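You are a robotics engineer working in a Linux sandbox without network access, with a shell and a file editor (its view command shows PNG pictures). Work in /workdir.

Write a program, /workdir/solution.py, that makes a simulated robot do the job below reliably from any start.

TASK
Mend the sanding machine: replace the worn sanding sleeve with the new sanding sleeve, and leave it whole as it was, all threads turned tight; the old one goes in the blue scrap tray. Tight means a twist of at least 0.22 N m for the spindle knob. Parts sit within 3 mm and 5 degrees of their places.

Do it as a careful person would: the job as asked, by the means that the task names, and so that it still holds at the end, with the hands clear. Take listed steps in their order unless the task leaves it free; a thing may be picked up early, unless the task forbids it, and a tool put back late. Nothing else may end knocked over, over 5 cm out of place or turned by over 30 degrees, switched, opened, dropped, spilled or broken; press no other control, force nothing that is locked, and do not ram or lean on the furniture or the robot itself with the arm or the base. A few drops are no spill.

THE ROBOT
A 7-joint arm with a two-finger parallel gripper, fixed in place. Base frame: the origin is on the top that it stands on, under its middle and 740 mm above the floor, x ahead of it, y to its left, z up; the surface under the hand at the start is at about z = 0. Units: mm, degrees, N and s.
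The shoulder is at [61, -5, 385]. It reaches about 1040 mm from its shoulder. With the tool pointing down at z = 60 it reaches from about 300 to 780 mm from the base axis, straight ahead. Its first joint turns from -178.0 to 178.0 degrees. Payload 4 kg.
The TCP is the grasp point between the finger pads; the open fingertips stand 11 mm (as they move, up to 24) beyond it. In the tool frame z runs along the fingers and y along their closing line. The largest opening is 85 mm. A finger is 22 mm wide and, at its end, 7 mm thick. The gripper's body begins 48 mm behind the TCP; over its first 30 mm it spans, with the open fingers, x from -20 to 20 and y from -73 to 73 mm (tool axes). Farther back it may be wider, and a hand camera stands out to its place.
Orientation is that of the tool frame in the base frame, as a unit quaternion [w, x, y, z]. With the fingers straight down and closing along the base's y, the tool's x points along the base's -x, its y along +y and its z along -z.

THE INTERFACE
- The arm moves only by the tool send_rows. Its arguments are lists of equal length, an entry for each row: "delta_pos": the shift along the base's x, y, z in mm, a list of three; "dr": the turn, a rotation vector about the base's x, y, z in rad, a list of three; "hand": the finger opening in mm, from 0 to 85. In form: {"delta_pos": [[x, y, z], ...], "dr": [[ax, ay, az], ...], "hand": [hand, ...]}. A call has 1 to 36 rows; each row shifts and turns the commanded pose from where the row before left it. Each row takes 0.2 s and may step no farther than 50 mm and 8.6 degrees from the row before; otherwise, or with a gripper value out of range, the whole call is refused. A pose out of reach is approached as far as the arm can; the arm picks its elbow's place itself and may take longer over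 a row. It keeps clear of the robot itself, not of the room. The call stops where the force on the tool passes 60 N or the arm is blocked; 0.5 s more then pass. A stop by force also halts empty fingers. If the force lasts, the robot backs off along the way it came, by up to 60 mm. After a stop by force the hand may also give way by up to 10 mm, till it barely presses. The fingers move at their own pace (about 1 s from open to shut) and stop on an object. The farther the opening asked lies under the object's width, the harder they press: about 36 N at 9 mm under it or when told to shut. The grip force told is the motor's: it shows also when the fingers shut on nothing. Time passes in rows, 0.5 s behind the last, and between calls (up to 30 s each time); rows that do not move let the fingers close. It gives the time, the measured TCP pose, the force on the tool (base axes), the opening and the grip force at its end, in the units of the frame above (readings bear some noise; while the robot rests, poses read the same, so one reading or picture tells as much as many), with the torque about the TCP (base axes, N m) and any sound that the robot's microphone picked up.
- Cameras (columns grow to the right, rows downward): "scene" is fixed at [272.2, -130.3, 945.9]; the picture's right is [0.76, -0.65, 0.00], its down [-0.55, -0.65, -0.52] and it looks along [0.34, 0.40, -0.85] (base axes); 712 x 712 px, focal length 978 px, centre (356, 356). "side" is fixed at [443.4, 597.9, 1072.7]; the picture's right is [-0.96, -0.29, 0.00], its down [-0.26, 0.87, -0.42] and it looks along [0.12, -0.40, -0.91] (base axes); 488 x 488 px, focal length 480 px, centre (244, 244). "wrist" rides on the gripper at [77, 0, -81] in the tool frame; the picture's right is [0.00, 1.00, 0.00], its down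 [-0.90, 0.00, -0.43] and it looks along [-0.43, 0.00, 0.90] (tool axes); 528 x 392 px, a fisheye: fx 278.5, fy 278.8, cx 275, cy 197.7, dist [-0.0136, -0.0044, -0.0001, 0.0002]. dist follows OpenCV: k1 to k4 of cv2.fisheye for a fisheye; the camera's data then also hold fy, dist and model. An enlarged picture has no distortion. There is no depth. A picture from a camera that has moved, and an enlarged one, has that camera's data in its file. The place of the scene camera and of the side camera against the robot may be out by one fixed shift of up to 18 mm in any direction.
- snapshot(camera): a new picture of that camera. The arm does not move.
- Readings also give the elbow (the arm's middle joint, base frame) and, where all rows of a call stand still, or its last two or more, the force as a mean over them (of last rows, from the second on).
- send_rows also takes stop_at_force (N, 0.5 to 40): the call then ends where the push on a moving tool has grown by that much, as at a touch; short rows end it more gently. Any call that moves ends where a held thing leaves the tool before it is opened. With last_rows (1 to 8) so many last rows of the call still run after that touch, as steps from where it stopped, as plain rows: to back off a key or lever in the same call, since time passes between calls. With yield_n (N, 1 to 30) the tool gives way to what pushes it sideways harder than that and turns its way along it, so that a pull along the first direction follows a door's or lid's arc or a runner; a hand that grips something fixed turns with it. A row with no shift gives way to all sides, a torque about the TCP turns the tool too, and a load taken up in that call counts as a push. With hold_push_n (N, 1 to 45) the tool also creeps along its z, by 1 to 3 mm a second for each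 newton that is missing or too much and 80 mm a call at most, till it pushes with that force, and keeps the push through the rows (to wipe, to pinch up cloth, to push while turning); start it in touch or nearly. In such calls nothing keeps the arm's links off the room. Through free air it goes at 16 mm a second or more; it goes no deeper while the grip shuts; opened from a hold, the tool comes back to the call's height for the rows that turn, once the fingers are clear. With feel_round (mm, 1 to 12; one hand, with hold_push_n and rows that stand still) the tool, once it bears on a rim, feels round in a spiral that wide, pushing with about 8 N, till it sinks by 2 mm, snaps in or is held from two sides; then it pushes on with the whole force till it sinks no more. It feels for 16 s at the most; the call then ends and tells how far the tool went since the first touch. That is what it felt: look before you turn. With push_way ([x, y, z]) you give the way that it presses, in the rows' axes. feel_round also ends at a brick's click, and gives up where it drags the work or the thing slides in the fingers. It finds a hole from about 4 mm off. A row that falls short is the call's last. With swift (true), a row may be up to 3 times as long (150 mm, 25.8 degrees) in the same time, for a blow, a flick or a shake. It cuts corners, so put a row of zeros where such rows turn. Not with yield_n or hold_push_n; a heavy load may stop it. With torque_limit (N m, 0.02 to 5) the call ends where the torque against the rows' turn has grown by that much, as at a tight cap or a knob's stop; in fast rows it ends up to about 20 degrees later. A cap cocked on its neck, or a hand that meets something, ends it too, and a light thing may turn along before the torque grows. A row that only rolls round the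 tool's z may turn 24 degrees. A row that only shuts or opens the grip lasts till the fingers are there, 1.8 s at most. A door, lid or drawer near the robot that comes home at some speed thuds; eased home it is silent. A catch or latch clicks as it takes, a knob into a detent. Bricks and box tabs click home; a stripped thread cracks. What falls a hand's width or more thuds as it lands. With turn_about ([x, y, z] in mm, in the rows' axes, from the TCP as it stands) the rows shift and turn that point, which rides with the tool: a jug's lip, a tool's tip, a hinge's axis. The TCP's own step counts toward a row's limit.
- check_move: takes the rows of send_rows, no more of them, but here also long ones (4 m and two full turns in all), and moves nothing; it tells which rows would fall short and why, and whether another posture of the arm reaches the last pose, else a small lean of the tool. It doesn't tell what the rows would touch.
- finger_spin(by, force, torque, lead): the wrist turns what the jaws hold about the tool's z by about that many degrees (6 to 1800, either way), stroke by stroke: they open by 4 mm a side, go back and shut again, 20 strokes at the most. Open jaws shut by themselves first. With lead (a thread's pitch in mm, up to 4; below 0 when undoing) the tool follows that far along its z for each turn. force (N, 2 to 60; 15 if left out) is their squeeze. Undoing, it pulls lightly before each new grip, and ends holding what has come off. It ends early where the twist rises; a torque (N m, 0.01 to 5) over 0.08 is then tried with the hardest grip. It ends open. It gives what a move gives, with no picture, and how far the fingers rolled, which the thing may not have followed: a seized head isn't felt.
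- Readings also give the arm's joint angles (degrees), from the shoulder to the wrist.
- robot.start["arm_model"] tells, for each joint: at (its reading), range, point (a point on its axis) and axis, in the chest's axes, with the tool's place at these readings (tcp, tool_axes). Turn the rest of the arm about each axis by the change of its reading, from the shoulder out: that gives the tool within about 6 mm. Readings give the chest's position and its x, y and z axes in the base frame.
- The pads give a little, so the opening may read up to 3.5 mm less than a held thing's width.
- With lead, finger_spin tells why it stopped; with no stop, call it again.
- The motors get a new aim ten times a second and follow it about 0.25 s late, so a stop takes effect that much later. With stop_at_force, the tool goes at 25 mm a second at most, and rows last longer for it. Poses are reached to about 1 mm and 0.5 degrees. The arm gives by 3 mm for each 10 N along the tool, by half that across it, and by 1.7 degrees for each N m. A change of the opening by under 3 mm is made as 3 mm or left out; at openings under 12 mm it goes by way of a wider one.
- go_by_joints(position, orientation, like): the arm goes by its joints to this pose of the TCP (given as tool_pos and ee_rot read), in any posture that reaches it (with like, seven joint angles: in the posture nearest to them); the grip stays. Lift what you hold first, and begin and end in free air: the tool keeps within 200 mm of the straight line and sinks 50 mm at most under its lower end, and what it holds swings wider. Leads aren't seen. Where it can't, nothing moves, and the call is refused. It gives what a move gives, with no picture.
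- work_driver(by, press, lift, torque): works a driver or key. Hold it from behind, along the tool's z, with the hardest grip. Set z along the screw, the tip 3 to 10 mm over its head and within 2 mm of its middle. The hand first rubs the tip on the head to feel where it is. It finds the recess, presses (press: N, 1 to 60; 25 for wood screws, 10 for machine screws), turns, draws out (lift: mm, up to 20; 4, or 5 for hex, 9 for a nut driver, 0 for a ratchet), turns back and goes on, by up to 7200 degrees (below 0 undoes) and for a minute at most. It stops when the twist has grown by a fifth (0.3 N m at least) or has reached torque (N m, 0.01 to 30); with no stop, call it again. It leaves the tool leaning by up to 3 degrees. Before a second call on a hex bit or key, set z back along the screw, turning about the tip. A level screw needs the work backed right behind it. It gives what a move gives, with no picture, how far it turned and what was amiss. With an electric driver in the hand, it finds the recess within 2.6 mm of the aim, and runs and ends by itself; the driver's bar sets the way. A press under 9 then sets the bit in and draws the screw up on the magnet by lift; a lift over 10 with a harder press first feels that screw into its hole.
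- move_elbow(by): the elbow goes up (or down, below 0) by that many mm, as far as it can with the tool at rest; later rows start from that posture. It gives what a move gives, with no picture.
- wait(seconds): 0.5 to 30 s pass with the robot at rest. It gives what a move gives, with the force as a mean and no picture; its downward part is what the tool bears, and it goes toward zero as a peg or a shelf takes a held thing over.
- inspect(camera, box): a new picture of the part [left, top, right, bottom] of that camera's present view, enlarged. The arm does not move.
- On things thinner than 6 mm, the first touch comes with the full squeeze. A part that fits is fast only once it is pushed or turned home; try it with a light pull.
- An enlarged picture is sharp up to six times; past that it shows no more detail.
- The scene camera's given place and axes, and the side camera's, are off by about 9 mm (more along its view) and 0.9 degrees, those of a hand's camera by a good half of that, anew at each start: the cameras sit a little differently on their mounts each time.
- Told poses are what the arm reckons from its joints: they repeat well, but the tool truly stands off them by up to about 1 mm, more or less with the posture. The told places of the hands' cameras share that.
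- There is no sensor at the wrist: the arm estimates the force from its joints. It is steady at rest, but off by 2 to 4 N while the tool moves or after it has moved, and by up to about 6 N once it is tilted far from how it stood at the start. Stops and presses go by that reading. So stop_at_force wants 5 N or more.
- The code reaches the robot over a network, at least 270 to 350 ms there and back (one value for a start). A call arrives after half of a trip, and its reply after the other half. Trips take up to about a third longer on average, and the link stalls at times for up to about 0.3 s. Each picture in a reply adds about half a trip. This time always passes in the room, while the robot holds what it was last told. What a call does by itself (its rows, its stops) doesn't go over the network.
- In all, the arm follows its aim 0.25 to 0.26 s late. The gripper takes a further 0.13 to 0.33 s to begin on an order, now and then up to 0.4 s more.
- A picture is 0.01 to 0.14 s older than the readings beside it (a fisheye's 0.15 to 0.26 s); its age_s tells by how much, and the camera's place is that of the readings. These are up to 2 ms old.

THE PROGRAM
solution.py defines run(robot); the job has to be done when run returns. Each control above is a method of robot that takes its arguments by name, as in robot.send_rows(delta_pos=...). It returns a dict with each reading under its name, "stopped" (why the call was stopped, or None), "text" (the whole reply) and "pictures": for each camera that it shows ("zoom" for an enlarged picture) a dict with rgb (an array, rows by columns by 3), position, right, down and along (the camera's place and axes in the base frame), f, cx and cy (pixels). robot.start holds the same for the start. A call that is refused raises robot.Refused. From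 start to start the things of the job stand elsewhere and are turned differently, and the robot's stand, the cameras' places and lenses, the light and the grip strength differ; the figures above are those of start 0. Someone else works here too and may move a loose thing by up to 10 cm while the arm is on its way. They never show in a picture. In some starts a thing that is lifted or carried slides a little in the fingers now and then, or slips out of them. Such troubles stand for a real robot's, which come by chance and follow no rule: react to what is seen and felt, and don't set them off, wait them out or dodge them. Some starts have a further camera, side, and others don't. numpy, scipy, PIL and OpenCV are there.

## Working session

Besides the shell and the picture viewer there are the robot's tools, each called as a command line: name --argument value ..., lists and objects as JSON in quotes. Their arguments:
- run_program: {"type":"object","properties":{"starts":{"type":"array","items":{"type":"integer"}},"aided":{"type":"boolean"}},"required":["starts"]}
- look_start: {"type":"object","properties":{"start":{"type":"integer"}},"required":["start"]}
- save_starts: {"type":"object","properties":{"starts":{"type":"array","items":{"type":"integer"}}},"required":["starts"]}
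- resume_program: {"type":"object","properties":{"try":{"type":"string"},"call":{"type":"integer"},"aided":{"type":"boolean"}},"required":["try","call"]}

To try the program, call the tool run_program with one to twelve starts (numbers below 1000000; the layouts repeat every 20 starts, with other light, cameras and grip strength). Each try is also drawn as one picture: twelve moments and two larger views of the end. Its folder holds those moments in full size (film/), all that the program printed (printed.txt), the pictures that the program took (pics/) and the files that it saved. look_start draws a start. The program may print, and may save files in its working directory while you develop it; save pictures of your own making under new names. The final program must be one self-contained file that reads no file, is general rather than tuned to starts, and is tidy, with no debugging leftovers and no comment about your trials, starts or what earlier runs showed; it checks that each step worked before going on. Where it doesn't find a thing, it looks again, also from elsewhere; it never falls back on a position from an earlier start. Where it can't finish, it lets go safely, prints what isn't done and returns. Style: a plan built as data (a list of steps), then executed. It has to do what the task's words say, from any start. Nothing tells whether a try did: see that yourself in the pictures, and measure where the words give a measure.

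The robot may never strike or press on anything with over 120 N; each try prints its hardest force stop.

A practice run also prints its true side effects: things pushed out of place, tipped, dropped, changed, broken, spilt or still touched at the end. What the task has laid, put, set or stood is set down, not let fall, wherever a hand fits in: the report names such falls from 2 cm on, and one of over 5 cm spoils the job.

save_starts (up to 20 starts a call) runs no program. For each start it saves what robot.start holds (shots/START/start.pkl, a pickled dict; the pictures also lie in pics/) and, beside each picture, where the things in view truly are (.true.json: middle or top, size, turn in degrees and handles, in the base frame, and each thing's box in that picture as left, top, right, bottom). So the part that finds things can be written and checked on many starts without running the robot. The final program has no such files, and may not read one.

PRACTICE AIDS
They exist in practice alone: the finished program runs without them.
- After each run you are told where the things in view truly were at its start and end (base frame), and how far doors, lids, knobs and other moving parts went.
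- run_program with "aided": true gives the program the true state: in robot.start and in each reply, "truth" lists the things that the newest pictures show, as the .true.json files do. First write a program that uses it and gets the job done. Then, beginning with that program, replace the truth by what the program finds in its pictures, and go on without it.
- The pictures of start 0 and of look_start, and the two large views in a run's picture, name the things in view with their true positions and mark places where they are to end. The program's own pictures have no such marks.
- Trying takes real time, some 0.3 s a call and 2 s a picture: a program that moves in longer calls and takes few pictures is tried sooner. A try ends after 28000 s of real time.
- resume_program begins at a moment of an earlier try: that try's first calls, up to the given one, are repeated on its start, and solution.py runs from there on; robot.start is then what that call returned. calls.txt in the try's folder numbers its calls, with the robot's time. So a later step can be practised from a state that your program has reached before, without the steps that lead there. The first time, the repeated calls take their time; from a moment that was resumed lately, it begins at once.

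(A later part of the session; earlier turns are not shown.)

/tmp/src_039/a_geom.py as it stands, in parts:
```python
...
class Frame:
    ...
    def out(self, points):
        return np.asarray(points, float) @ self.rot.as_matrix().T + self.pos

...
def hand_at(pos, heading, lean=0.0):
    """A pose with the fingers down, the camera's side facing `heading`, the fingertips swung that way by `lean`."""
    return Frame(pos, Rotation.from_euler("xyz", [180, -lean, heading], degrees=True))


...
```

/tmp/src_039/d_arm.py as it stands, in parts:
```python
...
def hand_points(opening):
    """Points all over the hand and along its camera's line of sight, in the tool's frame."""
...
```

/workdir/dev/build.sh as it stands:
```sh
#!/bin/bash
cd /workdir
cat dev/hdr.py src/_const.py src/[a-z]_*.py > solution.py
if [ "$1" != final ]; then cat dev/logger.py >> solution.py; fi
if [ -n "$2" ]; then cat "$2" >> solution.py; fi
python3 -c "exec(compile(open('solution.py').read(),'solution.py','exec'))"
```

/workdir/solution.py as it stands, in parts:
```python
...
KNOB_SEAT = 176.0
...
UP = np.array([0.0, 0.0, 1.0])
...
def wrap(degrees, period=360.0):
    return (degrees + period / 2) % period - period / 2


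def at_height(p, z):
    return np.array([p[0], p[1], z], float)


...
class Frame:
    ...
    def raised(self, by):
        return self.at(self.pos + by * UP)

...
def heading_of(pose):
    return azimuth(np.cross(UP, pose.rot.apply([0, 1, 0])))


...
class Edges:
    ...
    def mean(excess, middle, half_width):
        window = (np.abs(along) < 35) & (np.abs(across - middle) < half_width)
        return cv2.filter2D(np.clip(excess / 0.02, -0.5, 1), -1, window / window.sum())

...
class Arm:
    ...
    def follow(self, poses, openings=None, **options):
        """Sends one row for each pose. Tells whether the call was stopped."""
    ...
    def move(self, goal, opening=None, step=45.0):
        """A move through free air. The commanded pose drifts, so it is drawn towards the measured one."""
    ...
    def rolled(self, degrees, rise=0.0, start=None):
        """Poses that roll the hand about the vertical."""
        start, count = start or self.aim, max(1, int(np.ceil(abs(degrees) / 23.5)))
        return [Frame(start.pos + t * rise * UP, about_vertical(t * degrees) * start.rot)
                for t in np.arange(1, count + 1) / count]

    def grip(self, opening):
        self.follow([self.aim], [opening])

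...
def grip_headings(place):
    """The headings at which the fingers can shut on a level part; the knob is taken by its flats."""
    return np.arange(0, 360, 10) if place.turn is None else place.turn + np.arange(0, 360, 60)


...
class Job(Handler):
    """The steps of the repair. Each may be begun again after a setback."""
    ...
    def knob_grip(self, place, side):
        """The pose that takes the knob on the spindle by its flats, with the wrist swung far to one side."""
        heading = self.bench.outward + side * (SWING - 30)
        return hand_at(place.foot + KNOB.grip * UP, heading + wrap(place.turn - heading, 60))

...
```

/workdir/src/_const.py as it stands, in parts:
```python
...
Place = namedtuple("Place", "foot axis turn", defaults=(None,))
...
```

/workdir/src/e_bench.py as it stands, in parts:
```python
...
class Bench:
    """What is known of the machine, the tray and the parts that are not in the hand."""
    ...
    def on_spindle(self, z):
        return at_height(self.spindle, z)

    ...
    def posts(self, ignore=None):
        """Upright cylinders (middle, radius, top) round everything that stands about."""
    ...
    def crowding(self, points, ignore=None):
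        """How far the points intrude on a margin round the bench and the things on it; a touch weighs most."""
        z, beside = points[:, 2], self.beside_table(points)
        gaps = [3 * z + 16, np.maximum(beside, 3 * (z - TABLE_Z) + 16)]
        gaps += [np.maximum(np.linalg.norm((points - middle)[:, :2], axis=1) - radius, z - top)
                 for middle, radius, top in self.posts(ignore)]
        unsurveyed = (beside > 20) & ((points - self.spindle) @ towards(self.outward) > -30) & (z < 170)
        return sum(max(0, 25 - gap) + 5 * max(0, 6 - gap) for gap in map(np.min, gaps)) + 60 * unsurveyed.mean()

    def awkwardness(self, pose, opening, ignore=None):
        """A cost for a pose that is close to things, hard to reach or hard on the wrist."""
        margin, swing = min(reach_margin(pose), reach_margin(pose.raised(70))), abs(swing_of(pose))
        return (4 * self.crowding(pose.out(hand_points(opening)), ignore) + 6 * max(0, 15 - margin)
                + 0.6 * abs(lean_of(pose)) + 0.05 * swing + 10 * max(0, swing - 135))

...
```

```bash
cd /workdir && python3 - <<'E'
import numpy as np, solution as m
b=m.Bench(); sp=(488,91.5,0); b.spindle=np.array(sp,float); b.table_turn=45; b.tray=(np.array([sp[0]+114,sp[1]+192,0.]),50)
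b.places={m.KNOB:m.Place(np.array([410,97,84.]),m.UP,25.),m.WASHER:m.Place(np.array([439,135,84.]),m.UP),m.NEW:m.Place(b.on_spindle(86),m.UP)}
P=m.WASHER; pl=b.places[P]
for h in range(-120,170,10):
    g=m.hand_at(pl.foot+P.grip*m.UP,h,0); pts=g.out(m.hand_points(46))
    print(h,round(b.awkwardness(g,46,P)),[round(float(np.maximum(np.linalg.norm((pts-mid)[:,:2],axis=1)-r,pts[:,2]-top).min())) for mid,r,top in b.posts(P)])
E
```

```text
-120 988 [-5, 3, 117, 16, -9]
-110 887 [-4, 5, 108, 15, -8]
-100 690 [-2, 8, 101, 11, -2]
-90 437 [5, 6, 95, 7, 2]
-80 375 [14, 6, 92, 1, 10]
-70 502 [13, 6, 92, -4, 9]
-60 899 [5, -5, 92, -6, 7]
-50 754 [5, 1, 92, -6, 6]
-40 814 [5, -4, 92, -2, 5]
-30 790 [5, -3, 92, -4, 6]
-20 794 [6, -2, 92, -6, 7]
-10 511 [16, 6, 93, -5, 12]
0 458 [11, 6, 98, -2, 7]
10 616 [2, 6, 105, 4, -1]
20 766 [-4, 6, 110, 9, -4]
30 988 [-5, 3, 110, 13, -9]
40 870 [-4, 5, 110, 17, -7]
50 868 [-4, 0, 110, 20, -3]
60 946 [-5, 3, 110, 20, -9]
70 883 [-4, 5, 108, 15, -8]
80 693 [-2, 6, 101, 11, -2]
90 435 [5, 6, 95, 7, 2]
100 375 [14, 6, 92, 1, 10]
110 440 [20, 6, 92, -4, 16]
120 474 [24, 6, 92, -6, 20]
130 445 [27, 6, 92, -6, 24]
140 365 [27, 6, 92, -2, 24]
150 410 [27, 6, 92, -4, 24]
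160 571 [22, 6, 92, -6, 19]
```

```bash
cd /workdir && sed -i 's/max(0, 25 - gap) + 5 \* max(0, 6 - gap) for gap in map(np.min, gaps)) + 60/max(0, 25 - g) + 15 * max(0, 3 - g) for g in map(np.min, gaps)) + 60/' src/e_bench.py && dev/build.sh final && cat > /tmp/crowd.py <<'E'
import numpy as np, importlib.util
def load(p):
    sp=importlib.util.spec_from_file_location('m',p); m=importlib.util.module_from_spec(sp); sp.loader.exec_module(m); return m
old,new=load('/tmp/final_039.py'),load('/workdir/solution.py')
rng=np.random.default_rng(0)
def trial(m,sp,knob,wash,part):
    b=m.Bench(); b.spindle=np.array(sp,float); b.table_turn=45; b.tray=(np.array([sp[0]+114,sp[1]+192,0.]),50)
    b.places={m.KNOB:m.Place(np.array([*knob,84.]),m.UP,25.),m.WASHER:m.Place(np.array([*wash,84.]),m.UP),m.NEW:m.Place(b.on_spindle(86),m.UP)}
    P=m.WASHER; pl=b.places[P]
    g=min((m.hand_at(pl.foot+P.grip*m.UP,h,0) for h in m.grip_headings(pl)),key=lambda p:b.awkwardness(p,P.clear,P))
    half=P.clear/2
    boxes=[((-11,11),(half,half+8),(-12,22)),((-14,14),(half,half+28),(-45,-15)),((-20,20),(0,73),(-78,-48))]
    pts=np.vstack([np.stack(np.meshgrid(*[np.linspace(a,c,9) for a,c in bx]),-1).reshape(-1,3) for bx in boxes]); pts=g.out(np.vstack([pts,pts*[1,-1,1]]))
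    gaps=[np.maximum(np.linalg.norm((pts-mid)[:,:2],axis=1)-r,pts[:,2]-top).min() for mid,r,top in b.posts(P)]
    return round(m.heading_of(g)),round(gaps[3],1),round(min(gaps[0],gaps[1],gaps[4]),1)
for m in (old,new): print(trial(m,(488,91.5,0),(410,97),(439,135),0))
res=[]
while len(res)<300:
    w=np.array([488,91.5])+rng.uniform(-110,110,2)
    if np.linalg.norm(w-[410,97])<45 or np.linalg.norm(w-[488,91.5])<48 or np.linalg.norm(w-[410,97])>80: continue
    res.append([trial(m,(488,91.5,0),(410,97),w,0) for m in (old,new)])
r=np.array(res)
for i,n in enumerate(('old','new')): print(n,'knob touched',(r[:,i,1]<0).mean().round(3),'spindle touched',(r[:,i,2]<0).mean().round(3), r[:,i,2].min())
E
python3 /tmp/crowd.py; awk 'length>120' solution.py; diff /tmp/final_039.py solution.py
```

```text
(140, np.float64(-3.7), np.float64(23.5))
(100, np.float64(1.3), np.float64(9.6))
old knob touched 0.053 spindle touched 0.007 -3.0
new knob touched 0.013 spindle touched 0.0 0.3
48c48
< WASHER = Part("clamping washer", 12.0, THREAD_TIP, DRUM_TOP, 29.0, 2.0, 25.0, 10.0, 46.0,
---
> WASHER = Part("clamping washer", 12.0, THREAD_TIP, DRUM_TOP, 27.5, 2.0, 25.0, 10.0, 46.0,
1025c1025
<         """How far the points intrude on a margin round the bench and the things on it, summed in mm."""
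---
>         """How far the points intrude on a margin round the bench and the things on it; a touch weighs most."""
1031c1031
<         return sum(max(0, 25 - gap.min()) for gap in gaps) + 60 * unsurveyed.mean()
---
>         return sum(max(0, 25 - g) + 15 * max(0, 3 - g) for g in map(np.min, gaps)) + 60 * unsurveyed.mean()
1460c1460,1463
<                 self.unscrew(place) if part == KNOB else self.grasp_mounted(part, place)
---
>                 if part == KNOB:
>                     self.unscrew(place)
>                 else:
>                     self.grasp_mounted(part, place)
```

run_program --starts '[236,237,238,239,240,241,242,243,244,245,246,247]'

```text
start 236: the program ran to its end; ended at 424 s after 177 calls; force stops 0; side effects: none; picture: runs/042_start236/film.png
truly, at the start (base frame, mm): new sanding sleeve middle [302.0, 171.0, 38.0], turned -18.0 degrees; clamping washer middle [559.0, 92.0, 170.0], turned -135.0 degrees; spindle knob middle [559.0, 92.0, 187.0], turned -135.0 degrees; worn sanding sleeve middle [559.0, 92.0, 124.0], turned -135.0 degrees; bobbin scrap top [639.0, 348.0, 4.0], turned -152.0 degrees
truly, at the end (base frame, mm): new sanding sleeve middle [559.0, 91.0, 124.0], turned -38.0 degrees; clamping washer middle [559.0, 91.0, 170.0], turned -11.0 degrees; spindle knob middle [559.0, 92.0, 187.0], turned -90.0 degrees; worn sanding sleeve middle [641.0, 348.0, 42.0], turned -117.0 degrees; bobbin scrap top [640.0, 349.0, 4.0], turned -152.0 degrees; walnut cross rail middle [329.0, -96.0, 9.0], turned -45.0 degrees; blue scrap tray middle [640.0, 349.0, 18.0], turned -152.0 degrees; sanding machine leaflet middle [854.0, 109.0, 133.0], turned -131.0 degrees; long maple rail middle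 [290.0, -156.0, 9.0], turned -45.0 degrees
Done.

start 237: the program ran to its end; ended at 459 s after 187 calls; force stops 0; side effects: none; picture: runs/042_start237/film.png
truly, at the start (base frame, mm): new sanding sleeve middle [474.0, -23.0, 38.0], turned 16.0 degrees; clamping washer middle [559.0, 163.0, 170.0], turned -135.0 degrees; spindle knob middle [559.0, 163.0, 187.0], turned -135.0 degrees; worn sanding sleeve middle [559.0, 163.0, 124.0], turned -135.0 degrees; bobbin scrap top [671.0, 405.0, 4.0], turned -167.0 degrees
truly, at the end (base frame, mm): new sanding sleeve middle [559.0, 162.0, 124.0], turned 29.0 degrees; clamping washer middle [559.0, 163.0, 170.0], turned -97.0 degrees; spindle knob middle [559.0, 163.0, 187.0], turned -138.0 degrees; worn sanding sleeve middle [673.0, 404.0, 42.0], turned -117.0 degrees; bobbin scrap top [671.0, 405.0, 4.0], turned -167.0 degrees; walnut cross rail middle [329.0, -25.0, 9.0], turned -45.0 degrees; long maple rail middle [290.0, -85.0, 9.0], turned -45.0 degrees
Done.

start 238: the program ran to its end; ended at 448 s after 178 calls; force stops 0; side effects: none; picture: runs/042_start238/film.png
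truly, at the start (base frame, mm): new sanding sleeve middle [428.0, 49.0, 38.0], turned -145.0 degrees; clamping washer middle [559.0, 163.0, 170.0], turned -135.0 degrees; spindle knob middle [559.0, 163.0, 187.0], turned -135.0 degrees; worn sanding sleeve middle [559.0, 163.0, 124.0], turned -135.0 degrees; bobbin scrap top [742.0, 365.0, 4.0], turned -121.0 degrees
truly, at the end (base frame, mm): rubber drum middle [558.0, 163.0, 125.0], turned -136.0 degrees; new sanding sleeve middle [558.0, 163.0, 124.0], turned -149.0 degrees; clamping washer middle [559.0, 163.0, 170.0], turned -160.0 degrees; spindle knob middle [559.0, 163.0, 187.0], turned -133.0 degrees; worn sanding sleeve middle [742.0, 367.0, 42.0], turned -125.0 degrees; bobbin scrap top [743.0, 365.0, 4.0], turned -121.0 degrees; walnut cross rail middle [329.0, -25.0, 9.0], turned -45.0 degrees; sanding machine leaflet middle [794.0, 96.0, 133.0], turned -133.0 degrees; long maple rail middle [290.0, -85.0, 9.0], turned -45.0 degrees
Done.

start 239: the program ran to its end; ended at 440 s after 183 calls; force stops 0; side effects: none; picture: runs/042_start239/film.png
truly, at the start (base frame, mm): new sanding sleeve middle [442.0, 123.0, 38.0], turned 168.0 degrees; clamping washer middle [629.0, 163.0, 170.0], turned -135.0 degrees; spindle knob middle [629.0, 163.0, 187.0], turned -135.0 degrees; worn sanding sleeve middle [629.0, 163.0, 124.0], turned -135.0 degrees; bobbin scrap top [775.0, 346.0, 4.0], turned -152.0 degrees
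truly, at the end (base frame, mm): new sanding sleeve middle [630.0, 163.0, 124.0], turned 152.0 degrees; clamping washer middle [630.0, 162.0, 170.0], turned -166.0 degrees; spindle knob middle [629.0, 163.0, 187.0], turned -139.0 degrees; worn sanding sleeve middle [776.0, 345.0, 42.0], turned -105.0 degrees; bobbin scrap top [776.0, 346.0, 4.0], turned -152.0 degrees; walnut cross rail middle [400.0, -25.0, 9.0], turned -45.0 degrees; long maple rail middle [361.0, -85.0, 9.0], turned -45.0 degrees; blue scrap tray middle [776.0, 346.0, 18.0], turned -152.0 degrees
Done.

start 240: the program ran to its end; ended at 516 s after 234 calls; force stops 0; side effects: none; picture: runs/042_start240/film.png
truly, at the start (base frame, mm): new sanding sleeve middle [332.0, 182.0, 38.0], turned 134.0 degrees; clamping washer middle [594.0, 127.0, 170.0], turned -135.0 degrees; spindle knob middle [594.0, 127.0, 187.0], turned -135.0 degrees; worn sanding sleeve middle [594.0, 127.0, 124.0], turned -135.0 degrees; bobbin scrap top [778.0, 324.0, 4.0], turned -150.0 degrees
truly, at the end (base frame, mm): new sanding sleeve middle [593.0, 128.0, 124.0], turned 127.0 degrees; clamping washer middle [593.0, 127.0, 170.0], turned -132.0 degrees; spindle knob middle [594.0, 127.0, 187.0], turned -82.0 degrees; worn sanding sleeve middle [778.0, 324.0, 42.0], turned -124.0 degrees; bobbin scrap top [778.0, 324.0, 4.0], turned -150.0 degrees; walnut cross rail middle [364.0, -60.0, 9.0], turned -45.0 degrees; long maple rail middle [325.0, -120.0, 9.0], turned -45.0 degrees
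put the clamping washer back: the part slipped out of the fingers
Done.

start 241: the program ran to its end; ended at 422 s after 171 calls; force stops 0; side effects: none; picture: runs/042_start241/film.png
truly, at the start (base frame, mm): new sanding sleeve middle [338.0, 188.0, 38.0], turned -87.0 degrees; clamping washer middle [330.0, 360.0, 170.0], turned -90.0 degrees; spindle knob middle [330.0, 360.0, 187.0], turned -90.0 degrees; worn sanding sleeve middle [330.0, 360.0, 124.0], turned -90.0 degrees; bobbin scrap top [297.0, 627.0, 4.0], turned -85.0 degrees
truly, at the end (base frame, mm): new sanding sleeve middle [331.0, 361.0, 124.0], turned -109.0 degrees; clamping washer middle [330.0, 361.0, 170.0], turned -116.0 degrees; spindle knob middle [330.0, 360.0, 187.0], turned -41.0 degrees; worn sanding sleeve middle [298.0, 628.0, 42.0], turned -73.0 degrees; bobbin scrap top [297.0, 627.0, 4.0], turned -85.0 degrees; walnut cross rail middle [300.0, 65.0, 9.0], turned 0.0 degrees; sanding machine leaflet middle [538.0, 582.0, 133.0], turned -80.0 degrees; blue scrap tray middle [297.0, 627.0, 18.0], turned -85.0 degrees
Done.

start 242: the program ran to its end; ended at 425 s after 172 calls; force stops 0; side effects: none; picture: runs/042_start242/film.png
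truly, at the start (base frame, mm): new sanding sleeve middle [18.0, -318.0, 38.0], turned 153.0 degrees; clamping washer middle [92.0, -559.0, 170.0], turned 135.0 degrees; spindle knob middle [92.0, -559.0, 187.0], turned 135.0 degrees; worn sanding sleeve middle [92.0, -559.0, 124.0], turned 135.0 degrees; bobbin scrap top [279.0, -713.0, 4.0], turned 141.0 degrees
truly, at the end (base frame, mm): new sanding sleeve middle [92.0, -559.0, 124.0], turned 163.0 degrees; clamping washer middle [92.0, -559.0, 170.0], turned -101.0 degrees; spindle knob middle [92.0, -559.0, 187.0], turned -172.0 degrees; worn sanding sleeve middle [279.0, -713.0, 42.0], turned 147.0 degrees; bobbin scrap top [279.0, -713.0, 4.0], turned 141.0 degrees; walnut cross rail middle [-95.0, -329.0, 9.0], turned -135.0 degrees; blue scrap tray middle [279.0, -713.0, 18.0], turned 141.0 degrees; long maple rail middle [-155.0, -290.0, 9.0], turned -135.0 degrees
Done.

start 243: the program ran to its end; ended at 433 s after 174 calls; force stops 0; side effects: none; picture: runs/042_start243/film.png
truly, at the start (base frame, mm): new sanding sleeve middle [342.0, 372.0, 38.0], turned -155.0 degrees; clamping washer middle [330.0, 560.0, 170.0], turned -90.0 degrees; spindle knob middle [330.0, 560.0, 187.0], turned -90.0 degrees; worn sanding sleeve middle [330.0, 560.0, 124.0], turned -90.0 degrees; bobbin scrap top [185.0, 749.0, 4.0], turned -87.0 degrees
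truly, at the end (base frame, mm): new sanding sleeve middle [329.0, 561.0, 124.0], turned -146.0 degrees; clamping washer middle [330.0, 560.0, 170.0], turned -84.0 degrees; spindle knob middle [330.0, 560.0, 187.0], turned -89.0 degrees; worn sanding sleeve middle [184.0, 751.0, 42.0], turned -33.0 degrees; bobbin scrap top [185.0, 750.0, 4.0], turned -87.0 degrees; walnut cross rail middle [300.0, 265.0, 9.0], turned 0.0 degrees; blue scrap tray middle [185.0, 750.0, 18.0], turned -87.0 degrees; sanding machine leaflet middle [544.0, 702.0, 133.0], turned -88.0 degrees; long maple rail middle [315.0, 195.0, 9.0], turned 0.0 degrees
Done.

start 244: the program ran to its end; ended at 453 s after 180 calls; force stops 0; side effects: none; picture: runs/042_start244/film.png
truly, at the start (base frame, mm): new sanding sleeve middle [278.0, -377.0, 38.0], turned -96.0 degrees; clamping washer middle [234.0, -629.0, 170.0], turned 135.0 degrees; spindle knob middle [234.0, -629.0, 187.0], turned 135.0 degrees; worn sanding sleeve middle [234.0, -629.0, 124.0], turned 135.0 degrees; bobbin scrap top [430.0, -742.0, 4.0], turned 129.0 degrees; long maple rail middle [-14.0, -361.0, 9.0], turned -135.0 degrees; walnut cross rail middle [46.0, -399.0, 9.0], turned -135.0 degrees; long maple rail middle [-71.0, -304.0, 9.0], turned -135.0 degrees
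truly, at the end (base frame, mm): new sanding sleeve middle [234.0, -630.0, 124.0], turned -116.0 degrees; clamping washer middle [234.0, -629.0, 170.0], turned 136.0 degrees; spindle knob middle [234.0, -629.0, 187.0], turned 140.0 degrees; worn sanding sleeve middle [432.0, -742.0, 42.0], turned 155.0 degrees; bobbin scrap top [431.0, -742.0, 4.0], turned 129.0 degrees; walnut cross rail middle [46.0, -399.0, 9.0], turned -135.0 degrees; long maple rail middle [-14.0, -361.0, 9.0], turned -135.0 degrees; sanding machine leaflet middle [177.0, -880.0, 133.0], turned 133.0 degrees; blue scrap tray middle [431.0, -742.0, 18.0], turned 129.0 degrees
Done.

start 245: the program ran to its end; ended at 457 s after 185 calls; force stops 0; side effects: none; picture: runs/042_start245/film.png
truly, at the start (base frame, mm): new sanding sleeve middle [389.0, 19.0, 38.0], turned 103.0 degrees; clamping washer middle [594.0, 127.0, 170.0], turned -135.0 degrees; spindle knob middle [594.0, 127.0, 187.0], turned -135.0 degrees; worn sanding sleeve middle [594.0, 127.0, 124.0], turned -135.0 degrees; bobbin scrap top [684.0, 332.0, 4.0], turned -116.0 degrees; blue scrap tray middle [684.0, 332.0, 18.0], turned -116.0 degrees
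truly, at the end (base frame, mm): new sanding sleeve middle [595.0, 127.0, 124.0], turned 114.0 degrees; clamping washer middle [594.0, 127.0, 170.0], turned -167.0 degrees; spindle knob middle [594.0, 127.0, 187.0], turned -83.0 degrees; worn sanding sleeve middle [686.0, 332.0, 42.0], turned -101.0 degrees; bobbin scrap top [686.0, 332.0, 4.0], turned -116.0 degrees; walnut cross rail middle [364.0, -60.0, 9.0], turned -45.0 degrees; blue scrap tray middle [686.0, 332.0, 18.0], turned -116.0 degrees; long maple rail middle [325.0, -120.0, 9.0], turned -45.0 degrees
Done.

start 246: the program ran to its end; ended at 481 s after 186 calls; force stops 0; side effects: none; picture: runs/042_start246/film.png
truly, at the start (base frame, mm): new sanding sleeve middle [581.0, 10.0, 38.0], turned 0.0 degrees; clamping washer middle [665.0, 198.0, 170.0], turned -135.0 degrees; spindle knob middle [665.0, 198.0, 187.0], turned -135.0 degrees; worn sanding sleeve middle [665.0, 198.0, 124.0], turned -135.0 degrees; bobbin scrap top [732.0, 447.0, 4.0], turned -147.0 degrees
truly, at the end (base frame, mm): new sanding sleeve middle [663.0, 198.0, 124.0], turned 25.0 degrees; clamping washer middle [665.0, 198.0, 170.0], turned -97.0 degrees; spindle knob middle [665.0, 198.0, 187.0], turned -149.0 degrees; worn sanding sleeve middle [734.0, 449.0, 42.0], turned -100.0 degrees; bobbin scrap top [732.0, 448.0, 4.0], turned -147.0 degrees; walnut cross rail middle [435.0, 11.0, 9.0], turned -45.0 degrees; long maple rail middle [396.0, -50.0, 9.0], turned -45.0 degrees
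Done.

start 247: the program ran to its end; ended at 427 s after 182 calls; force stops 0; side effects: none; picture: runs/042_start247/film.png
truly, at the start (base frame, mm): new sanding sleeve middle [306.0, 141.0, 38.0], turned 150.0 degrees; clamping washer middle [488.0, 92.0, 170.0], turned -135.0 degrees; spindle knob middle [488.0, 92.0, 187.0], turned -135.0 degrees; worn sanding sleeve middle [488.0, 92.0, 124.0], turned -135.0 degrees; bobbin scrap top [632.0, 283.0, 4.0], turned -130.0 degrees
truly, at the end (base frame, mm): new sanding sleeve middle [488.0, 92.0, 124.0], turned -179.0 degrees; clamping washer middle [488.0, 92.0, 170.0], turned -114.0 degrees; spindle knob middle [488.0, 92.0, 187.0], turned -88.0 degrees; worn sanding sleeve middle [634.0, 283.0, 42.0], turned -112.0 degrees; bobbin scrap top [632.0, 283.0, 4.0], turned -130.0 degrees; walnut cross rail middle [258.0, -95.0, 9.0], turned -45.0 degrees; long maple rail middle [219.0, -156.0, 9.0], turned -45.0 degrees
Done.
```

```bash
cd /workdir && cp solution.py /tmp/final_042.py && cat > dev/xtight.py <<'E'


def run(robot):
    job = Job(robot); arm = job.arm
    o = robot.snapshot(camera="wrist")
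    k = next(t for t in o["truth"] if t["name"] == "spindle knob")
    job.bench.spindle = at_height(k["centre"], 0)
    place = Place(job.bench.on_spindle(KNOB_SEAT), UP, k["yaw"])
    g = job.knob_grip(place, 0)
    arm.move(g.raised(60), 54); arm.move(g, step=10); arm.grip(20)
    base = np.mean([robot.wait(seconds=0.5)["moment"][2] for _ in range(2)])
    rows = []
    for i in range(14):
        arm.follow(arm.rolled(2))
        y = next((t["yaw"] for t in robot.snapshot(camera="wrist")["truth"] if t["name"] == "spindle knob"), None)
        rows.append((round(arm.twist - base, 2), None if y is None else round(wrap(y - k["yaw"]))))
    print("undo: twist, knob turned", rows)
    arm.grip(54)
E
dev/build.sh final dev/xtight.py; tail -1 runs/042_start246/calls.txt runs/042_start240/calls.txt runs/042_start244/calls.txt runs/042_start236/calls.txt 2>/dev/null || for s in 246 240 244 236; do tail -n1 runs/042_start$s/calls.txt; done
```

```text
186 480.4 s send_rows
234 515.7 s send_rows
180 452.4 s send_rows
177 424.1 s send_rows
```

resume_program --try "042_start246" --call 186 --aided true

```text
start 246: the program crashed; ended at 481 s after 0 calls; force stops 0; side effects: none; picture: runs/043_start246/film.png
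truly, at the start (base frame, mm): new sanding sleeve middle [581.0, 10.0, 38.0], turned 0.0 degrees; clamping washer middle [665.0, 198.0, 170.0], turned -135.0 degrees; spindle knob middle [665.0, 198.0, 187.0], turned -135.0 degrees; worn sanding sleeve middle [665.0, 198.0, 124.0], turned -135.0 degrees; bobbin scrap top [732.0, 447.0, 4.0], turned -147.0 degrees
truly, at the end (base frame, mm): new sanding sleeve middle [663.0, 198.0, 124.0], turned 25.0 degrees; clamping washer middle [665.0, 198.0, 170.0], turned -97.0 degrees; spindle knob middle [665.0, 198.0, 187.0], turned -149.0 degrees; worn sanding sleeve middle [734.0, 449.0, 42.0], turned -100.0 degrees; bobbin scrap top [732.0, 448.0, 4.0], turned -147.0 degrees; walnut cross rail middle [435.0, 11.0, 9.0], turned -45.0 degrees; long maple rail middle [396.0, -50.0, 9.0], turned -45.0 degrees
Traceback (most recent call last):
  File "solution.py", line 1617, in run
    job = Job(robot); arm = job.arm
  File "solution.py", line 1310, in __init__
    super().__init__(robot)
    ~~~~~~~~~~~~~~~~^^^^^^^
  File "solution.py", line 1061, in __init__
    self.robot, self.arm, self.bench = robot, Arm(robot), Bench()
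                                              ~~~^^^^^^^
  File "solution.py", line 833, in __init__
    self.lens = robot.start["pictures"]["wrist"]
                ~~~~~~~~~~~~~~~~~~~~~~~^^^^^^^^^
KeyError: 'wrist'
```

resume_program --try "042_start244" --call 180 --aided true

```text
start 244: the program crashed; ended at 453 s after 0 calls; force stops 0; side effects: none; picture: runs/044_start244/film.png
truly, at the start (base frame, mm): new sanding sleeve middle [278.0, -377.0, 38.0], turned -96.0 degrees; clamping washer middle [234.0, -629.0, 170.0], turned 135.0 degrees; spindle knob middle [234.0, -629.0, 187.0], turned 135.0 degrees; worn sanding sleeve middle [234.0, -629.0, 124.0], turned 135.0 degrees; bobbin scrap top [430.0, -742.0, 4.0], turned 129.0 degrees; long maple rail middle [-14.0, -361.0, 9.0], turned -135.0 degrees; walnut cross rail middle [46.0, -399.0, 9.0], turned -135.0 degrees; long maple rail middle [-71.0, -304.0, 9.0], turned -135.0 degrees
truly, at the end (base frame, mm): new sanding sleeve middle [234.0, -630.0, 124.0], turned -116.0 degrees; clamping washer middle [234.0, -629.0, 170.0], turned 136.0 degrees; spindle knob middle [234.0, -629.0, 187.0], turned 140.0 degrees; worn sanding sleeve middle [432.0, -742.0, 42.0], turned 155.0 degrees; bobbin scrap top [431.0, -742.0, 4.0], turned 129.0 degrees; walnut cross rail middle [46.0, -399.0, 9.0], turned -135.0 degrees; long maple rail middle [-14.0, -361.0, 9.0], turned -135.0 degrees; sanding machine leaflet middle [177.0, -880.0, 133.0], turned 133.0 degrees; blue scrap tray middle [431.0, -742.0, 18.0], turned 129.0 degrees
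Traceback (most recent call last):
  File "solution.py", line 1617, in run
    job = Job(robot); arm = job.arm
  File "solution.py", line 1310, in __init__
    super().__init__(robot)
    ~~~~~~~~~~~~~~~~^^^^^^^
  File "solution.py", line 1061, in __init__
    self.robot, self.arm, self.bench = robot, Arm(robot), Bench()
                                              ~~~^^^^^^^
  File "solution.py", line 833, in __init__
    self.lens = robot.start["pictures"]["wrist"]
                ~~~~~~~~~~~~~~~~~~~~~~~^^^^^^^^^
KeyError: 'wrist'
```

resume_program --try "042_start236" --call 177 --aided true

```text
start 236: the program crashed; ended at 424 s after 0 calls; force stops 0; side effects: none; picture: runs/045_start236/film.png
truly, at the start (base frame, mm): new sanding sleeve middle [302.0, 171.0, 38.0], turned -18.0 degrees; clamping washer middle [559.0, 92.0, 170.0], turned -135.0 degrees; spindle knob middle [559.0, 92.0, 187.0], turned -135.0 degrees; worn sanding sleeve middle [559.0, 92.0, 124.0], turned -135.0 degrees; bobbin scrap top [639.0, 348.0, 4.0], turned -152.0 degrees
truly, at the end (base frame, mm): new sanding sleeve middle [559.0, 91.0, 124.0], turned -38.0 degrees; clamping washer middle [559.0, 91.0, 170.0], turned -11.0 degrees; spindle knob middle [559.0, 92.0, 187.0], turned -90.0 degrees; worn sanding sleeve middle [641.0, 348.0, 42.0], turned -117.0 degrees; bobbin scrap top [640.0, 349.0, 4.0], turned -152.0 degrees; walnut cross rail middle [329.0, -96.0, 9.0], turned -45.0 degrees; blue scrap tray middle [640.0, 349.0, 18.0], turned -152.0 degrees; sanding machine leaflet middle [854.0, 109.0, 133.0], turned -131.0 degrees; long maple rail middle [290.0, -156.0, 9.0], turned -45.0 degrees
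Traceback (most recent call last):
  File "solution.py", line 1617, in run
    job = Job(robot); arm = job.arm
  File "solution.py", line 1310, in __init__
    super().__init__(robot)
    ~~~~~~~~~~~~~~~~^^^^^^^
  File "solution.py", line 1061, in __init__
    self.robot, self.arm, self.bench = robot, Arm(robot), Bench()
                                              ~~~^^^^^^^
  File "solution.py", line 833, in __init__
    self.lens = robot.start["pictures"]["wrist"]
                ~~~~~~~~~~~~~~~~~~~~~~~^^^^^^^^^
KeyError: 'wrist'
```

```bash
cd /workdir && python3 - <<'E'
s=open('dev/xtight.py').read()
s=s.replace('''    job = Job(robot); arm = job.arm
    o = robot.snapshot(camera="wrist")
''','''    o = robot.snapshot(camera="wrist")
    robot.start["pictures"] = o["pictures"]
    job = Job(robot); arm = job.arm
''')
open('dev/xtight.py','w').write(s)
E
dev/build.sh final dev/xtight.py
```

```text
(no output)
```

resume_program --try "042_start246" --call 186 --aided true

```text
start 246: the program ran to its end; ended at 514 s after 35 calls; force stops 0; side effects: none; picture: runs/046_start246/film.png
truly, at the start (base frame, mm): new sanding sleeve middle [581.0, 10.0, 38.0], turned 0.0 degrees; clamping washer middle [665.0, 198.0, 170.0], turned -135.0 degrees; spindle knob middle [665.0, 198.0, 187.0], turned -135.0 degrees; worn sanding sleeve middle [665.0, 198.0, 124.0], turned -135.0 degrees; bobbin scrap top [732.0, 447.0, 4.0], turned -147.0 degrees
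truly, at the end (base frame, mm): new sanding sleeve middle [663.0, 198.0, 124.0], turned 25.0 degrees; clamping washer middle [665.0, 198.0, 170.0], turned -97.0 degrees; spindle knob middle [665.0, 198.0, 187.0], turned -122.0 degrees; worn sanding sleeve middle [734.0, 449.0, 42.0], turned -100.0 degrees; bobbin scrap top [732.0, 448.0, 4.0], turned -147.0 degrees; sanding machine leaflet middle [960.0, 213.0, 133.0], turned -123.0 degrees; blue scrap tray middle [732.0, 448.0, 18.0], turned -147.0 degrees; walnut cross rail middle [435.0, 11.0, 9.0], turned -45.0 degrees; long maple rail middle [396.0, -50.0, 9.0], turned -45.0 degrees
undo: twist, knob turned [(np.float64(-0.51), 1), (np.float64(-0.75), 3), (np.float64(-0.6), 5), (np.float64(-0.5), 6), (np.float64(-0.6), 9), (np.float64(-0.38), 11), (np.float64(-0.36), 13), (np.float64(-0.5), 15), (np.float64(-0.38), 17), (np.float64(-0.38), 19), (np.float64(-0.3), 21), (np.float64(-0.27), 23), (np.float64(-0.34), 25), (np.float64(-0.24), 27)]
```

resume_program --try "042_start244" --call 180 --aided true

```text
start 244: the program ran to its end; ended at 483 s after 35 calls; force stops 0; side effects: none; picture: runs/047_start244/film.png
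truly, at the start (base frame, mm): new sanding sleeve middle [278.0, -377.0, 38.0], turned -96.0 degrees; clamping washer middle [234.0, -629.0, 170.0], turned 135.0 degrees; spindle knob middle [234.0, -629.0, 187.0], turned 135.0 degrees; worn sanding sleeve middle [234.0, -629.0, 124.0], turned 135.0 degrees; bobbin scrap top [430.0, -742.0, 4.0], turned 129.0 degrees; long maple rail middle [-14.0, -361.0, 9.0], turned -135.0 degrees; walnut cross rail middle [46.0, -399.0, 9.0], turned -135.0 degrees; long maple rail middle [-71.0, -304.0, 9.0], turned -135.0 degrees
truly, at the end (base frame, mm): new sanding sleeve middle [234.0, -630.0, 124.0], turned -116.0 degrees; clamping washer middle [234.0, -630.0, 170.0], turned 136.0 degrees; spindle knob middle [234.0, -629.0, 187.0], turned 167.0 degrees; worn sanding sleeve middle [432.0, -742.0, 42.0], turned 155.0 degrees; bobbin scrap top [431.0, -742.0, 4.0], turned 129.0 degrees; sanding machine leaflet middle [177.0, -880.0, 133.0], turned 133.0 degrees; blue scrap tray middle [431.0, -742.0, 18.0], turned 129.0 degrees; walnut cross rail middle [46.0, -399.0, 9.0], turned -135.0 degrees; long maple rail middle [-14.0, -361.0, 9.0], turned -135.0 degrees
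undo: twist, knob turned [(np.float64(-0.48), 1), (np.float64(-0.42), 3), (np.float64(-0.6), 5), (np.float64(-0.56), 7), (np.float64(-0.48), 9), (np.float64(-0.48), 11), (np.float64(-0.44), 13), (np.float64(-0.5), 15), (np.float64(-0.32), 17), (np.float64(-0.18), 19), (np.float64(-0.16), 21), (np.float64(-0.36), 23), (np.float64(-0.34), 25), (np.float64(-0.3), 27)]
```

resume_program --try "042_start236" --call 177 --aided true

```text
start 236: the program ran to its end; ended at 455 s after 35 calls; force stops 0; side effects: none; picture: runs/048_start236/film.png
truly, at the start (base frame, mm): new sanding sleeve middle [302.0, 171.0, 38.0], turned -18.0 degrees; clamping washer middle [559.0, 92.0, 170.0], turned -135.0 degrees; spindle knob middle [559.0, 92.0, 187.0], turned -135.0 degrees; worn sanding sleeve middle [559.0, 92.0, 124.0], turned -135.0 degrees; bobbin scrap top [639.0, 348.0, 4.0], turned -152.0 degrees
truly, at the end (base frame, mm): new sanding sleeve middle [559.0, 91.0, 124.0], turned -38.0 degrees; clamping washer middle [559.0, 91.0, 170.0], turned -11.0 degrees; spindle knob middle [559.0, 92.0, 187.0], turned -63.0 degrees; worn sanding sleeve middle [641.0, 348.0, 42.0], turned -117.0 degrees; bobbin scrap top [640.0, 349.0, 4.0], turned -152.0 degrees; sanding machine leaflet middle [854.0, 109.0, 133.0], turned -131.0 degrees; blue scrap tray middle [640.0, 349.0, 18.0], turned -152.0 degrees; walnut cross rail middle [329.0, -96.0, 9.0], turned -45.0 degrees; long maple rail middle [290.0, -156.0, 9.0], turned -45.0 degrees
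undo: twist, knob turned [(np.float64(-0.58), 1), (np.float64(-0.55), 2), (np.float64(-0.44), 4), (np.float64(-0.1), 6), (np.float64(-0.14), 9), (np.float64(-0.3), 11), (np.float64(-0.36), 12), (np.float64(-0.2), 15), (np.float64(0.01), 17), (np.float64(-0.2), 19), (np.float64(0.0), 21), (np.float64(-0.08), 23), (np.float64(-0.1), 25), (np.float64(-0.2), 27)]
```

resume_program --try "042_start240" --call 234 --aided true

```text
start 240: the program ran to its end; ended at 547 s after 35 calls; force stops 0; side effects: none; picture: runs/049_start240/film.png
truly, at the start (base frame, mm): new sanding sleeve middle [332.0, 182.0, 38.0], turned 134.0 degrees; clamping washer middle [594.0, 127.0, 170.0], turned -135.0 degrees; spindle knob middle [594.0, 127.0, 187.0], turned -135.0 degrees; worn sanding sleeve middle [594.0, 127.0, 124.0], turned -135.0 degrees; bobbin scrap top [778.0, 324.0, 4.0], turned -150.0 degrees
truly, at the end (base frame, mm): new sanding sleeve middle [593.0, 128.0, 124.0], turned 127.0 degrees; clamping washer middle [593.0, 127.0, 170.0], turned -132.0 degrees; spindle knob middle [594.0, 127.0, 187.0], turned -55.0 degrees; worn sanding sleeve middle [778.0, 324.0, 42.0], turned -124.0 degrees; bobbin scrap top [778.0, 324.0, 4.0], turned -150.0 degrees; sanding machine leaflet middle [905.0, 130.0, 133.0], turned -138.0 degrees; blue scrap tray middle [778.0, 324.0, 18.0], turned -150.0 degrees; walnut cross rail middle [364.0, -60.0, 9.0], turned -45.0 degrees; long maple rail middle [325.0, -120.0, 9.0], turned -45.0 degrees
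undo: twist, knob turned [(np.float64(-0.76), 1), (np.float64(-0.82), 3), (np.float64(-0.44), 5), (np.float64(-0.74), 7), (np.float64(-0.82), 9), (np.float64(-0.6), 11), (np.float64(-0.54), 13), (np.float64(-0.32), 15), (np.float64(-0.46), 17), (np.float64(-0.54), 19), (np.float64(-0.46), 21), (np.float64(-0.55), 23), (np.float64(-0.44), 25), (np.float64(-0.54), 27)]
```

```bash
cd /workdir && sed -e 's/arm.rolled(2)/arm.rolled(-6)/; s/range(14)/range(22)/; s/rows.append((round(arm.twist - base, 2)/rows.append(("crack" if "heard" in arm.reading["text"] else round(float(arm.twist - base), 2)/; s/undo:/tighten:/' dev/xtight.py > dev/xstrip.py && dev/build.sh final dev/xstrip.py && tail -n1 runs/039_start234/calls.txt
```

```text
197 477.3 s send_rows
```

resume_program --try "039_start234" --call 197 --aided true

```text
start 234: the program ran to its end; ended at 527 s after 51 calls; force stops 0; side effects: none; picture: runs/050_start234/film.png
truly, at the start (base frame, mm): new sanding sleeve middle [281.0, 227.0, 38.0], turned -36.0 degrees; clamping washer middle [523.0, 127.0, 170.0], turned -135.0 degrees; spindle knob middle [523.0, 127.0, 187.0], turned -135.0 degrees; worn sanding sleeve middle [523.0, 127.0, 124.0], turned -135.0 degrees; bobbin scrap top [672.0, 308.0, 4.0], turned -134.0 degrees
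truly, at the end (base frame, mm): new sanding sleeve middle [524.0, 127.0, 124.0], turned -63.0 degrees; clamping washer middle [524.0, 127.0, 170.0], turned -131.0 degrees; spindle knob middle [523.0, 127.0, 187.0], turned -114.0 degrees; worn sanding sleeve middle [674.0, 309.0, 42.0], turned -104.0 degrees; bobbin scrap top [673.0, 308.0, 4.0], turned -134.0 degrees; blue scrap tray middle [673.0, 308.0, 18.0], turned -134.0 degrees; sanding machine leaflet middle [799.0, 116.0, 133.0], turned -133.0 degrees; walnut cross rail middle [293.0, -60.0, 9.0], turned -45.0 degrees; long maple rail middle [255.0, -120.0, 9.0], turned -45.0 degrees
tighten: twist, knob turned [(0.28, -5), (0.82, -10), (1.06, -16), (1.19, -21), (1.11, -26), (1.32, -27), (1.37, -28), (0.92, -28), (0.88, -28), (0.59, -28), (0.23, -28), (0.07, -28), (0.01, -28), (-0.31, -28), (1.06, -28), (1.54, -32), (1.15, -32), (1.11, -33), (1.02, -33), (0.92, -33), (-0.0, -33), (0.37, -33)]
```

```bash
cd /workdir && for r in 032 034; do for d in runs/${r}_*; do echo "${d##*/} $(grep '= snug' $d/log.txt | awk '{print $3}' | tr '\n' ' ') $(grep -E 'snug' $d/log.txt | grep -oE ' g[0-9.]+' | sort | tail -1) $(tail -n1 $d/calls.txt | cut -d' ' -f1)"; done; done
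```

```text
032_start200 0.5   g32.3 175
032_start201 0.65   g29.0 177
032_start202 0.01 0.54   g42.2 187
032_start203 0.02 0.64   g32.1 198
032_start204 -0.03 0.63   g44.3 202
032_start205 0.52   g38.1 177
032_start206 0.72   g30.4 184
032_start207 -0.01 0.54   g38.2 187
032_start208 0.54   g24.1 175
032_start209 0.57   g30.0 192
032_start210 0.5   g41.1 180
032_start215 0.45   g26.0 191
034_start211 0.05 -0.03 0.56   g28.3 218
034_start212 0.75   g41.1 196
034_start213 0.6   g37.2 172
034_start214 0.37   g37.9 179
034_start216 -0.09 0.58   g40.9 191
034_start217 -0.08 0.49   g25.3 188
034_start218 0.38   g41.8 189
034_start219 0.38   g30.8 171
034_start220 0.02 0.01 0.03 0.04 0.51   g37.4 246
034_start221 0.69   g32.7 180
034_start222 0.05 0.04 0.02 0.66   g38.4 212
034_start223 0.39   g31.9 175
```

```bash
cd /workdir && python3 - <<'E'
s=open('dev/xtight.py').read()
s=s[:s.index('    base =')]+'''    rows = []
    for i in range(6):
        arm.follow(arm.rolled(3))
        a = arm.twist; arm.grip(54); rows.append(round(float(arm.twist - a), 2)); arm.grip(20)
    print("undo: twist by letting go, each 3 degrees", rows)
    arm.grip(54)
'''
open('dev/xtight2.py','w').write(s)
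E
dev/build.sh final dev/xtight2.py
```

```text
(no output)
```

resume_program --try "034_start214" --call 179 --aided true

```text
start 214: the program ran to its end; ended at 486 s after 23 calls; force stops 0; side effects: none; picture: runs/051_start214/film.png
truly, at the start (base frame, mm): new sanding sleeve middle [281.0, 227.0, 38.0], turned -36.0 degrees; clamping washer middle [523.0, 127.0, 170.0], turned -135.0 degrees; spindle knob middle [523.0, 127.0, 187.0], turned -135.0 degrees; worn sanding sleeve middle [523.0, 127.0, 124.0], turned -135.0 degrees; bobbin scrap top [672.0, 308.0, 4.0], turned -134.0 degrees
truly, at the end (base frame, mm): new sanding sleeve middle [524.0, 128.0, 124.0], turned -63.0 degrees; clamping washer middle [523.0, 127.0, 170.0], turned -131.0 degrees; spindle knob middle [523.0, 127.0, 187.0], turned -49.0 degrees; worn sanding sleeve middle [674.0, 306.0, 42.0], turned -103.0 degrees; bobbin scrap top [673.0, 308.0, 4.0], turned -134.0 degrees; sanding machine leaflet middle [799.0, 116.0, 133.0], turned -133.0 degrees; blue scrap tray middle [673.0, 308.0, 18.0], turned -134.0 degrees; walnut cross rail middle [293.0, -60.0, 9.0], turned -45.0 degrees; long maple rail middle [255.0, -120.0, 9.0], turned -45.0 degrees
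undo: twist by letting go, each 3 degrees [0.21, 0.13, 0.18, 0.08, 0.08, 0.08]
```

resume_program --try "034_start219" --call 171 --aided true

```text
start 219: the program ran to its end; ended at 461 s after 23 calls; force stops 0; side effects: none; picture: runs/052_start219/film.png
truly, at the start (base frame, mm): new sanding sleeve middle [442.0, 123.0, 38.0], turned 168.0 degrees; clamping washer middle [629.0, 163.0, 170.0], turned -135.0 degrees; spindle knob middle [629.0, 163.0, 187.0], turned -135.0 degrees; worn sanding sleeve middle [629.0, 163.0, 124.0], turned -135.0 degrees; bobbin scrap top [775.0, 346.0, 4.0], turned -152.0 degrees; long maple rail middle [304.0, -141.0, 9.0], turned -45.0 degrees; long maple rail middle [361.0, -85.0, 9.0], turned -45.0 degrees; cabinet door leaflet middle [335.0, -476.0, 133.0], turned -135.0 degrees; walnut cross rail middle [400.0, -25.0, 9.0], turned -45.0 degrees
truly, at the end (base frame, mm): new sanding sleeve middle [630.0, 163.0, 124.0], turned 163.0 degrees; clamping washer middle [630.0, 163.0, 170.0], turned -130.0 degrees; spindle knob middle [629.0, 163.0, 187.0], turned -53.0 degrees; worn sanding sleeve middle [777.0, 346.0, 42.0], turned -105.0 degrees; bobbin scrap top [776.0, 346.0, 4.0], turned -152.0 degrees; blue scrap tray middle [776.0, 346.0, 18.0], turned -152.0 degrees; sanding machine leaflet middle [916.0, 139.0, 133.0], turned -135.0 degrees; walnut cross rail middle [400.0, -25.0, 9.0], turned -45.0 degrees; long maple rail middle [361.0, -85.0, 9.0], turned -45.0 degrees
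undo: twist by letting go, each 3 degrees [-0.2, 0.36, -0.13, 0.25, 0.04, 0.08]
```

resume_program --try "034_start218" --call 189 --aided true

```text
start 218: the program ran to its end; ended at 485 s after 23 calls; force stops 0; side effects: none; picture: runs/053_start218/film.png
truly, at the start (base frame, mm): new sanding sleeve middle [428.0, 49.0, 38.0], turned -145.0 degrees; clamping washer middle [559.0, 163.0, 170.0], turned -135.0 degrees; spindle knob middle [559.0, 163.0, 187.0], turned -135.0 degrees; worn sanding sleeve middle [559.0, 163.0, 124.0], turned -135.0 degrees; bobbin scrap top [742.0, 365.0, 4.0], turned -121.0 degrees
truly, at the end (base frame, mm): new sanding sleeve middle [558.0, 162.0, 124.0], turned -158.0 degrees; clamping washer middle [559.0, 162.0, 170.0], turned -92.0 degrees; spindle knob middle [559.0, 163.0, 187.0], turned -106.0 degrees; worn sanding sleeve middle [744.0, 363.0, 42.0], turned -125.0 degrees; bobbin scrap top [743.0, 365.0, 4.0], turned -121.0 degrees; sanding machine leaflet middle [794.0, 96.0, 133.0], turned -133.0 degrees; blue scrap tray middle [743.0, 365.0, 18.0], turned -121.0 degrees; walnut cross rail middle [329.0, -25.0, 9.0], turned -45.0 degrees; long maple rail middle [290.0, -85.0, 9.0], turned -45.0 degrees
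undo: twist by letting go, each 3 degrees [0.24, 0.07, -0.26, -0.18, -0.04, 0.14]
```

```bash
cd /workdir && python3 - <<'E'
s=open('dev/xtight.py').read()
s=s[:s.index('    g = job.knob_grip')]+'''    g = job.knob_grip(place, 0)
    arm.move(g.raised(60), 54); arm.move(g, step=10); arm.move(g); arm.grip(20)
    rows = []
    def step(d):
        arm.follow(arm.rolled(d))
        y = next((t["yaw"] for t in robot.snapshot(camera="wrist")["truth"] if t["name"] == "spindle knob"), None)
        rows.append((d, float(wrap(y - k["yaw"])), float(arm.twist), float(arm.opening), float(arm.reading["grasp_force"]), float(wrap(heading_of(arm.tool) - heading_of(g)))))
    for cycle in range(3):
        for i in range(14 if cycle == 0 else 15): step(4)
        for i in range(15): step(-4)
    for i in range(10): step(-4)
    import json; json.dump(rows, open("curve.json", "w"))
    arm.grip(54)
'''
open('dev/xcurve.py','w').write(s)
E
dev/build.sh final dev/xcurve.py
```

```text
(no output)
```

resume_program --try "032_start208" --call 175 --aided true

```text
start 208: the program ran to its end; ended at 571 s after 204 calls; force stops 0; side effects: none; picture: runs/054_start208/film.png
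truly, at the start (base frame, mm): new sanding sleeve middle [102.0, -237.0, 38.0], turned -179.0 degrees; clamping washer middle [57.0, -523.0, 170.0], turned 135.0 degrees; spindle knob middle [57.0, -523.0, 187.0], turned 135.0 degrees; worn sanding sleeve middle [57.0, -523.0, 124.0], turned 135.0 degrees; bobbin scrap top [275.0, -615.0, 4.0], turned 114.0 degrees; walnut cross rail middle [-131.0, -293.0, 9.0], turned -135.0 degrees
truly, at the end (base frame, mm): new sanding sleeve middle [57.0, -524.0, 124.0], turned 168.0 degrees; clamping washer middle [56.0, -523.0, 170.0], turned 131.0 degrees; spindle knob middle [57.0, -523.0, 187.0], turned 171.0 degrees; worn sanding sleeve middle [274.0, -617.0, 42.0], turned -177.0 degrees; bobbin scrap top [275.0, -617.0, 4.0], turned 114.0 degrees; sanding machine leaflet middle [39.0, -784.0, 133.0], turned 139.0 degrees; blue scrap tray middle [275.0, -617.0, 18.0], turned 114.0 degrees; walnut cross rail middle [-131.0, -293.0, 9.0], turned -135.0 degrees; long maple rail middle [-191.0, -255.0, 9.0], turned -135.0 degrees
```

resume_program --try "034_start214" --call 179 --aided true

```text
start 214: the program ran to its end; ended at 629 s after 204 calls; force stops 0; side effects: none; picture: runs/055_start214/film.png
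truly, at the start (base frame, mm): new sanding sleeve middle [281.0, 227.0, 38.0], turned -36.0 degrees; clamping washer middle [523.0, 127.0, 170.0], turned -135.0 degrees; spindle knob middle [523.0, 127.0, 187.0], turned -135.0 degrees; worn sanding sleeve middle [523.0, 127.0, 124.0], turned -135.0 degrees; bobbin scrap top [672.0, 308.0, 4.0], turned -134.0 degrees
truly, at the end (base frame, mm): new sanding sleeve middle [524.0, 128.0, 124.0], turned -63.0 degrees; clamping washer middle [523.0, 127.0, 170.0], turned -131.0 degrees; spindle knob middle [523.0, 127.0, 187.0], turned -104.0 degrees; worn sanding sleeve middle [674.0, 306.0, 42.0], turned -103.0 degrees; bobbin scrap top [673.0, 308.0, 4.0], turned -134.0 degrees; sanding machine leaflet middle [799.0, 116.0, 133.0], turned -133.0 degrees; blue scrap tray middle [673.0, 308.0, 18.0], turned -134.0 degrees; walnut cross rail middle [293.0, -60.0, 9.0], turned -45.0 degrees; long maple rail middle [255.0, -120.0, 9.0], turned -45.0 degrees
```

resume_program --try "034_start219" --call 171 --aided true

```text
start 219: the program ran to its end; ended at 583 s after 204 calls; force stops 0; side effects: none; picture: runs/056_start219/film.png
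truly, at the start (base frame, mm): new sanding sleeve middle [442.0, 123.0, 38.0], turned 168.0 degrees; clamping washer middle [629.0, 163.0, 170.0], turned -135.0 degrees; spindle knob middle [629.0, 163.0, 187.0], turned -135.0 degrees; worn sanding sleeve middle [629.0, 163.0, 124.0], turned -135.0 degrees; bobbin scrap top [775.0, 346.0, 4.0], turned -152.0 degrees; long maple rail middle [304.0, -141.0, 9.0], turned -45.0 degrees; long maple rail middle [361.0, -85.0, 9.0], turned -45.0 degrees; cabinet door leaflet middle [335.0, -476.0, 133.0], turned -135.0 degrees; walnut cross rail middle [400.0, -25.0, 9.0], turned -45.0 degrees
truly, at the end (base frame, mm): new sanding sleeve middle [630.0, 163.0, 124.0], turned 163.0 degrees; clamping washer middle [630.0, 163.0, 170.0], turned -130.0 degrees; spindle knob middle [629.0, 163.0, 187.0], turned -98.0 degrees; worn sanding sleeve middle [777.0, 346.0, 42.0], turned -105.0 degrees; bobbin scrap top [776.0, 346.0, 4.0], turned -152.0 degrees; blue scrap tray middle [776.0, 346.0, 18.0], turned -152.0 degrees; sanding machine leaflet middle [916.0, 139.0, 133.0], turned -135.0 degrees; walnut cross rail middle [400.0, -25.0, 9.0], turned -45.0 degrees; long maple rail middle [361.0, -85.0, 9.0], turned -45.0 degrees
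```

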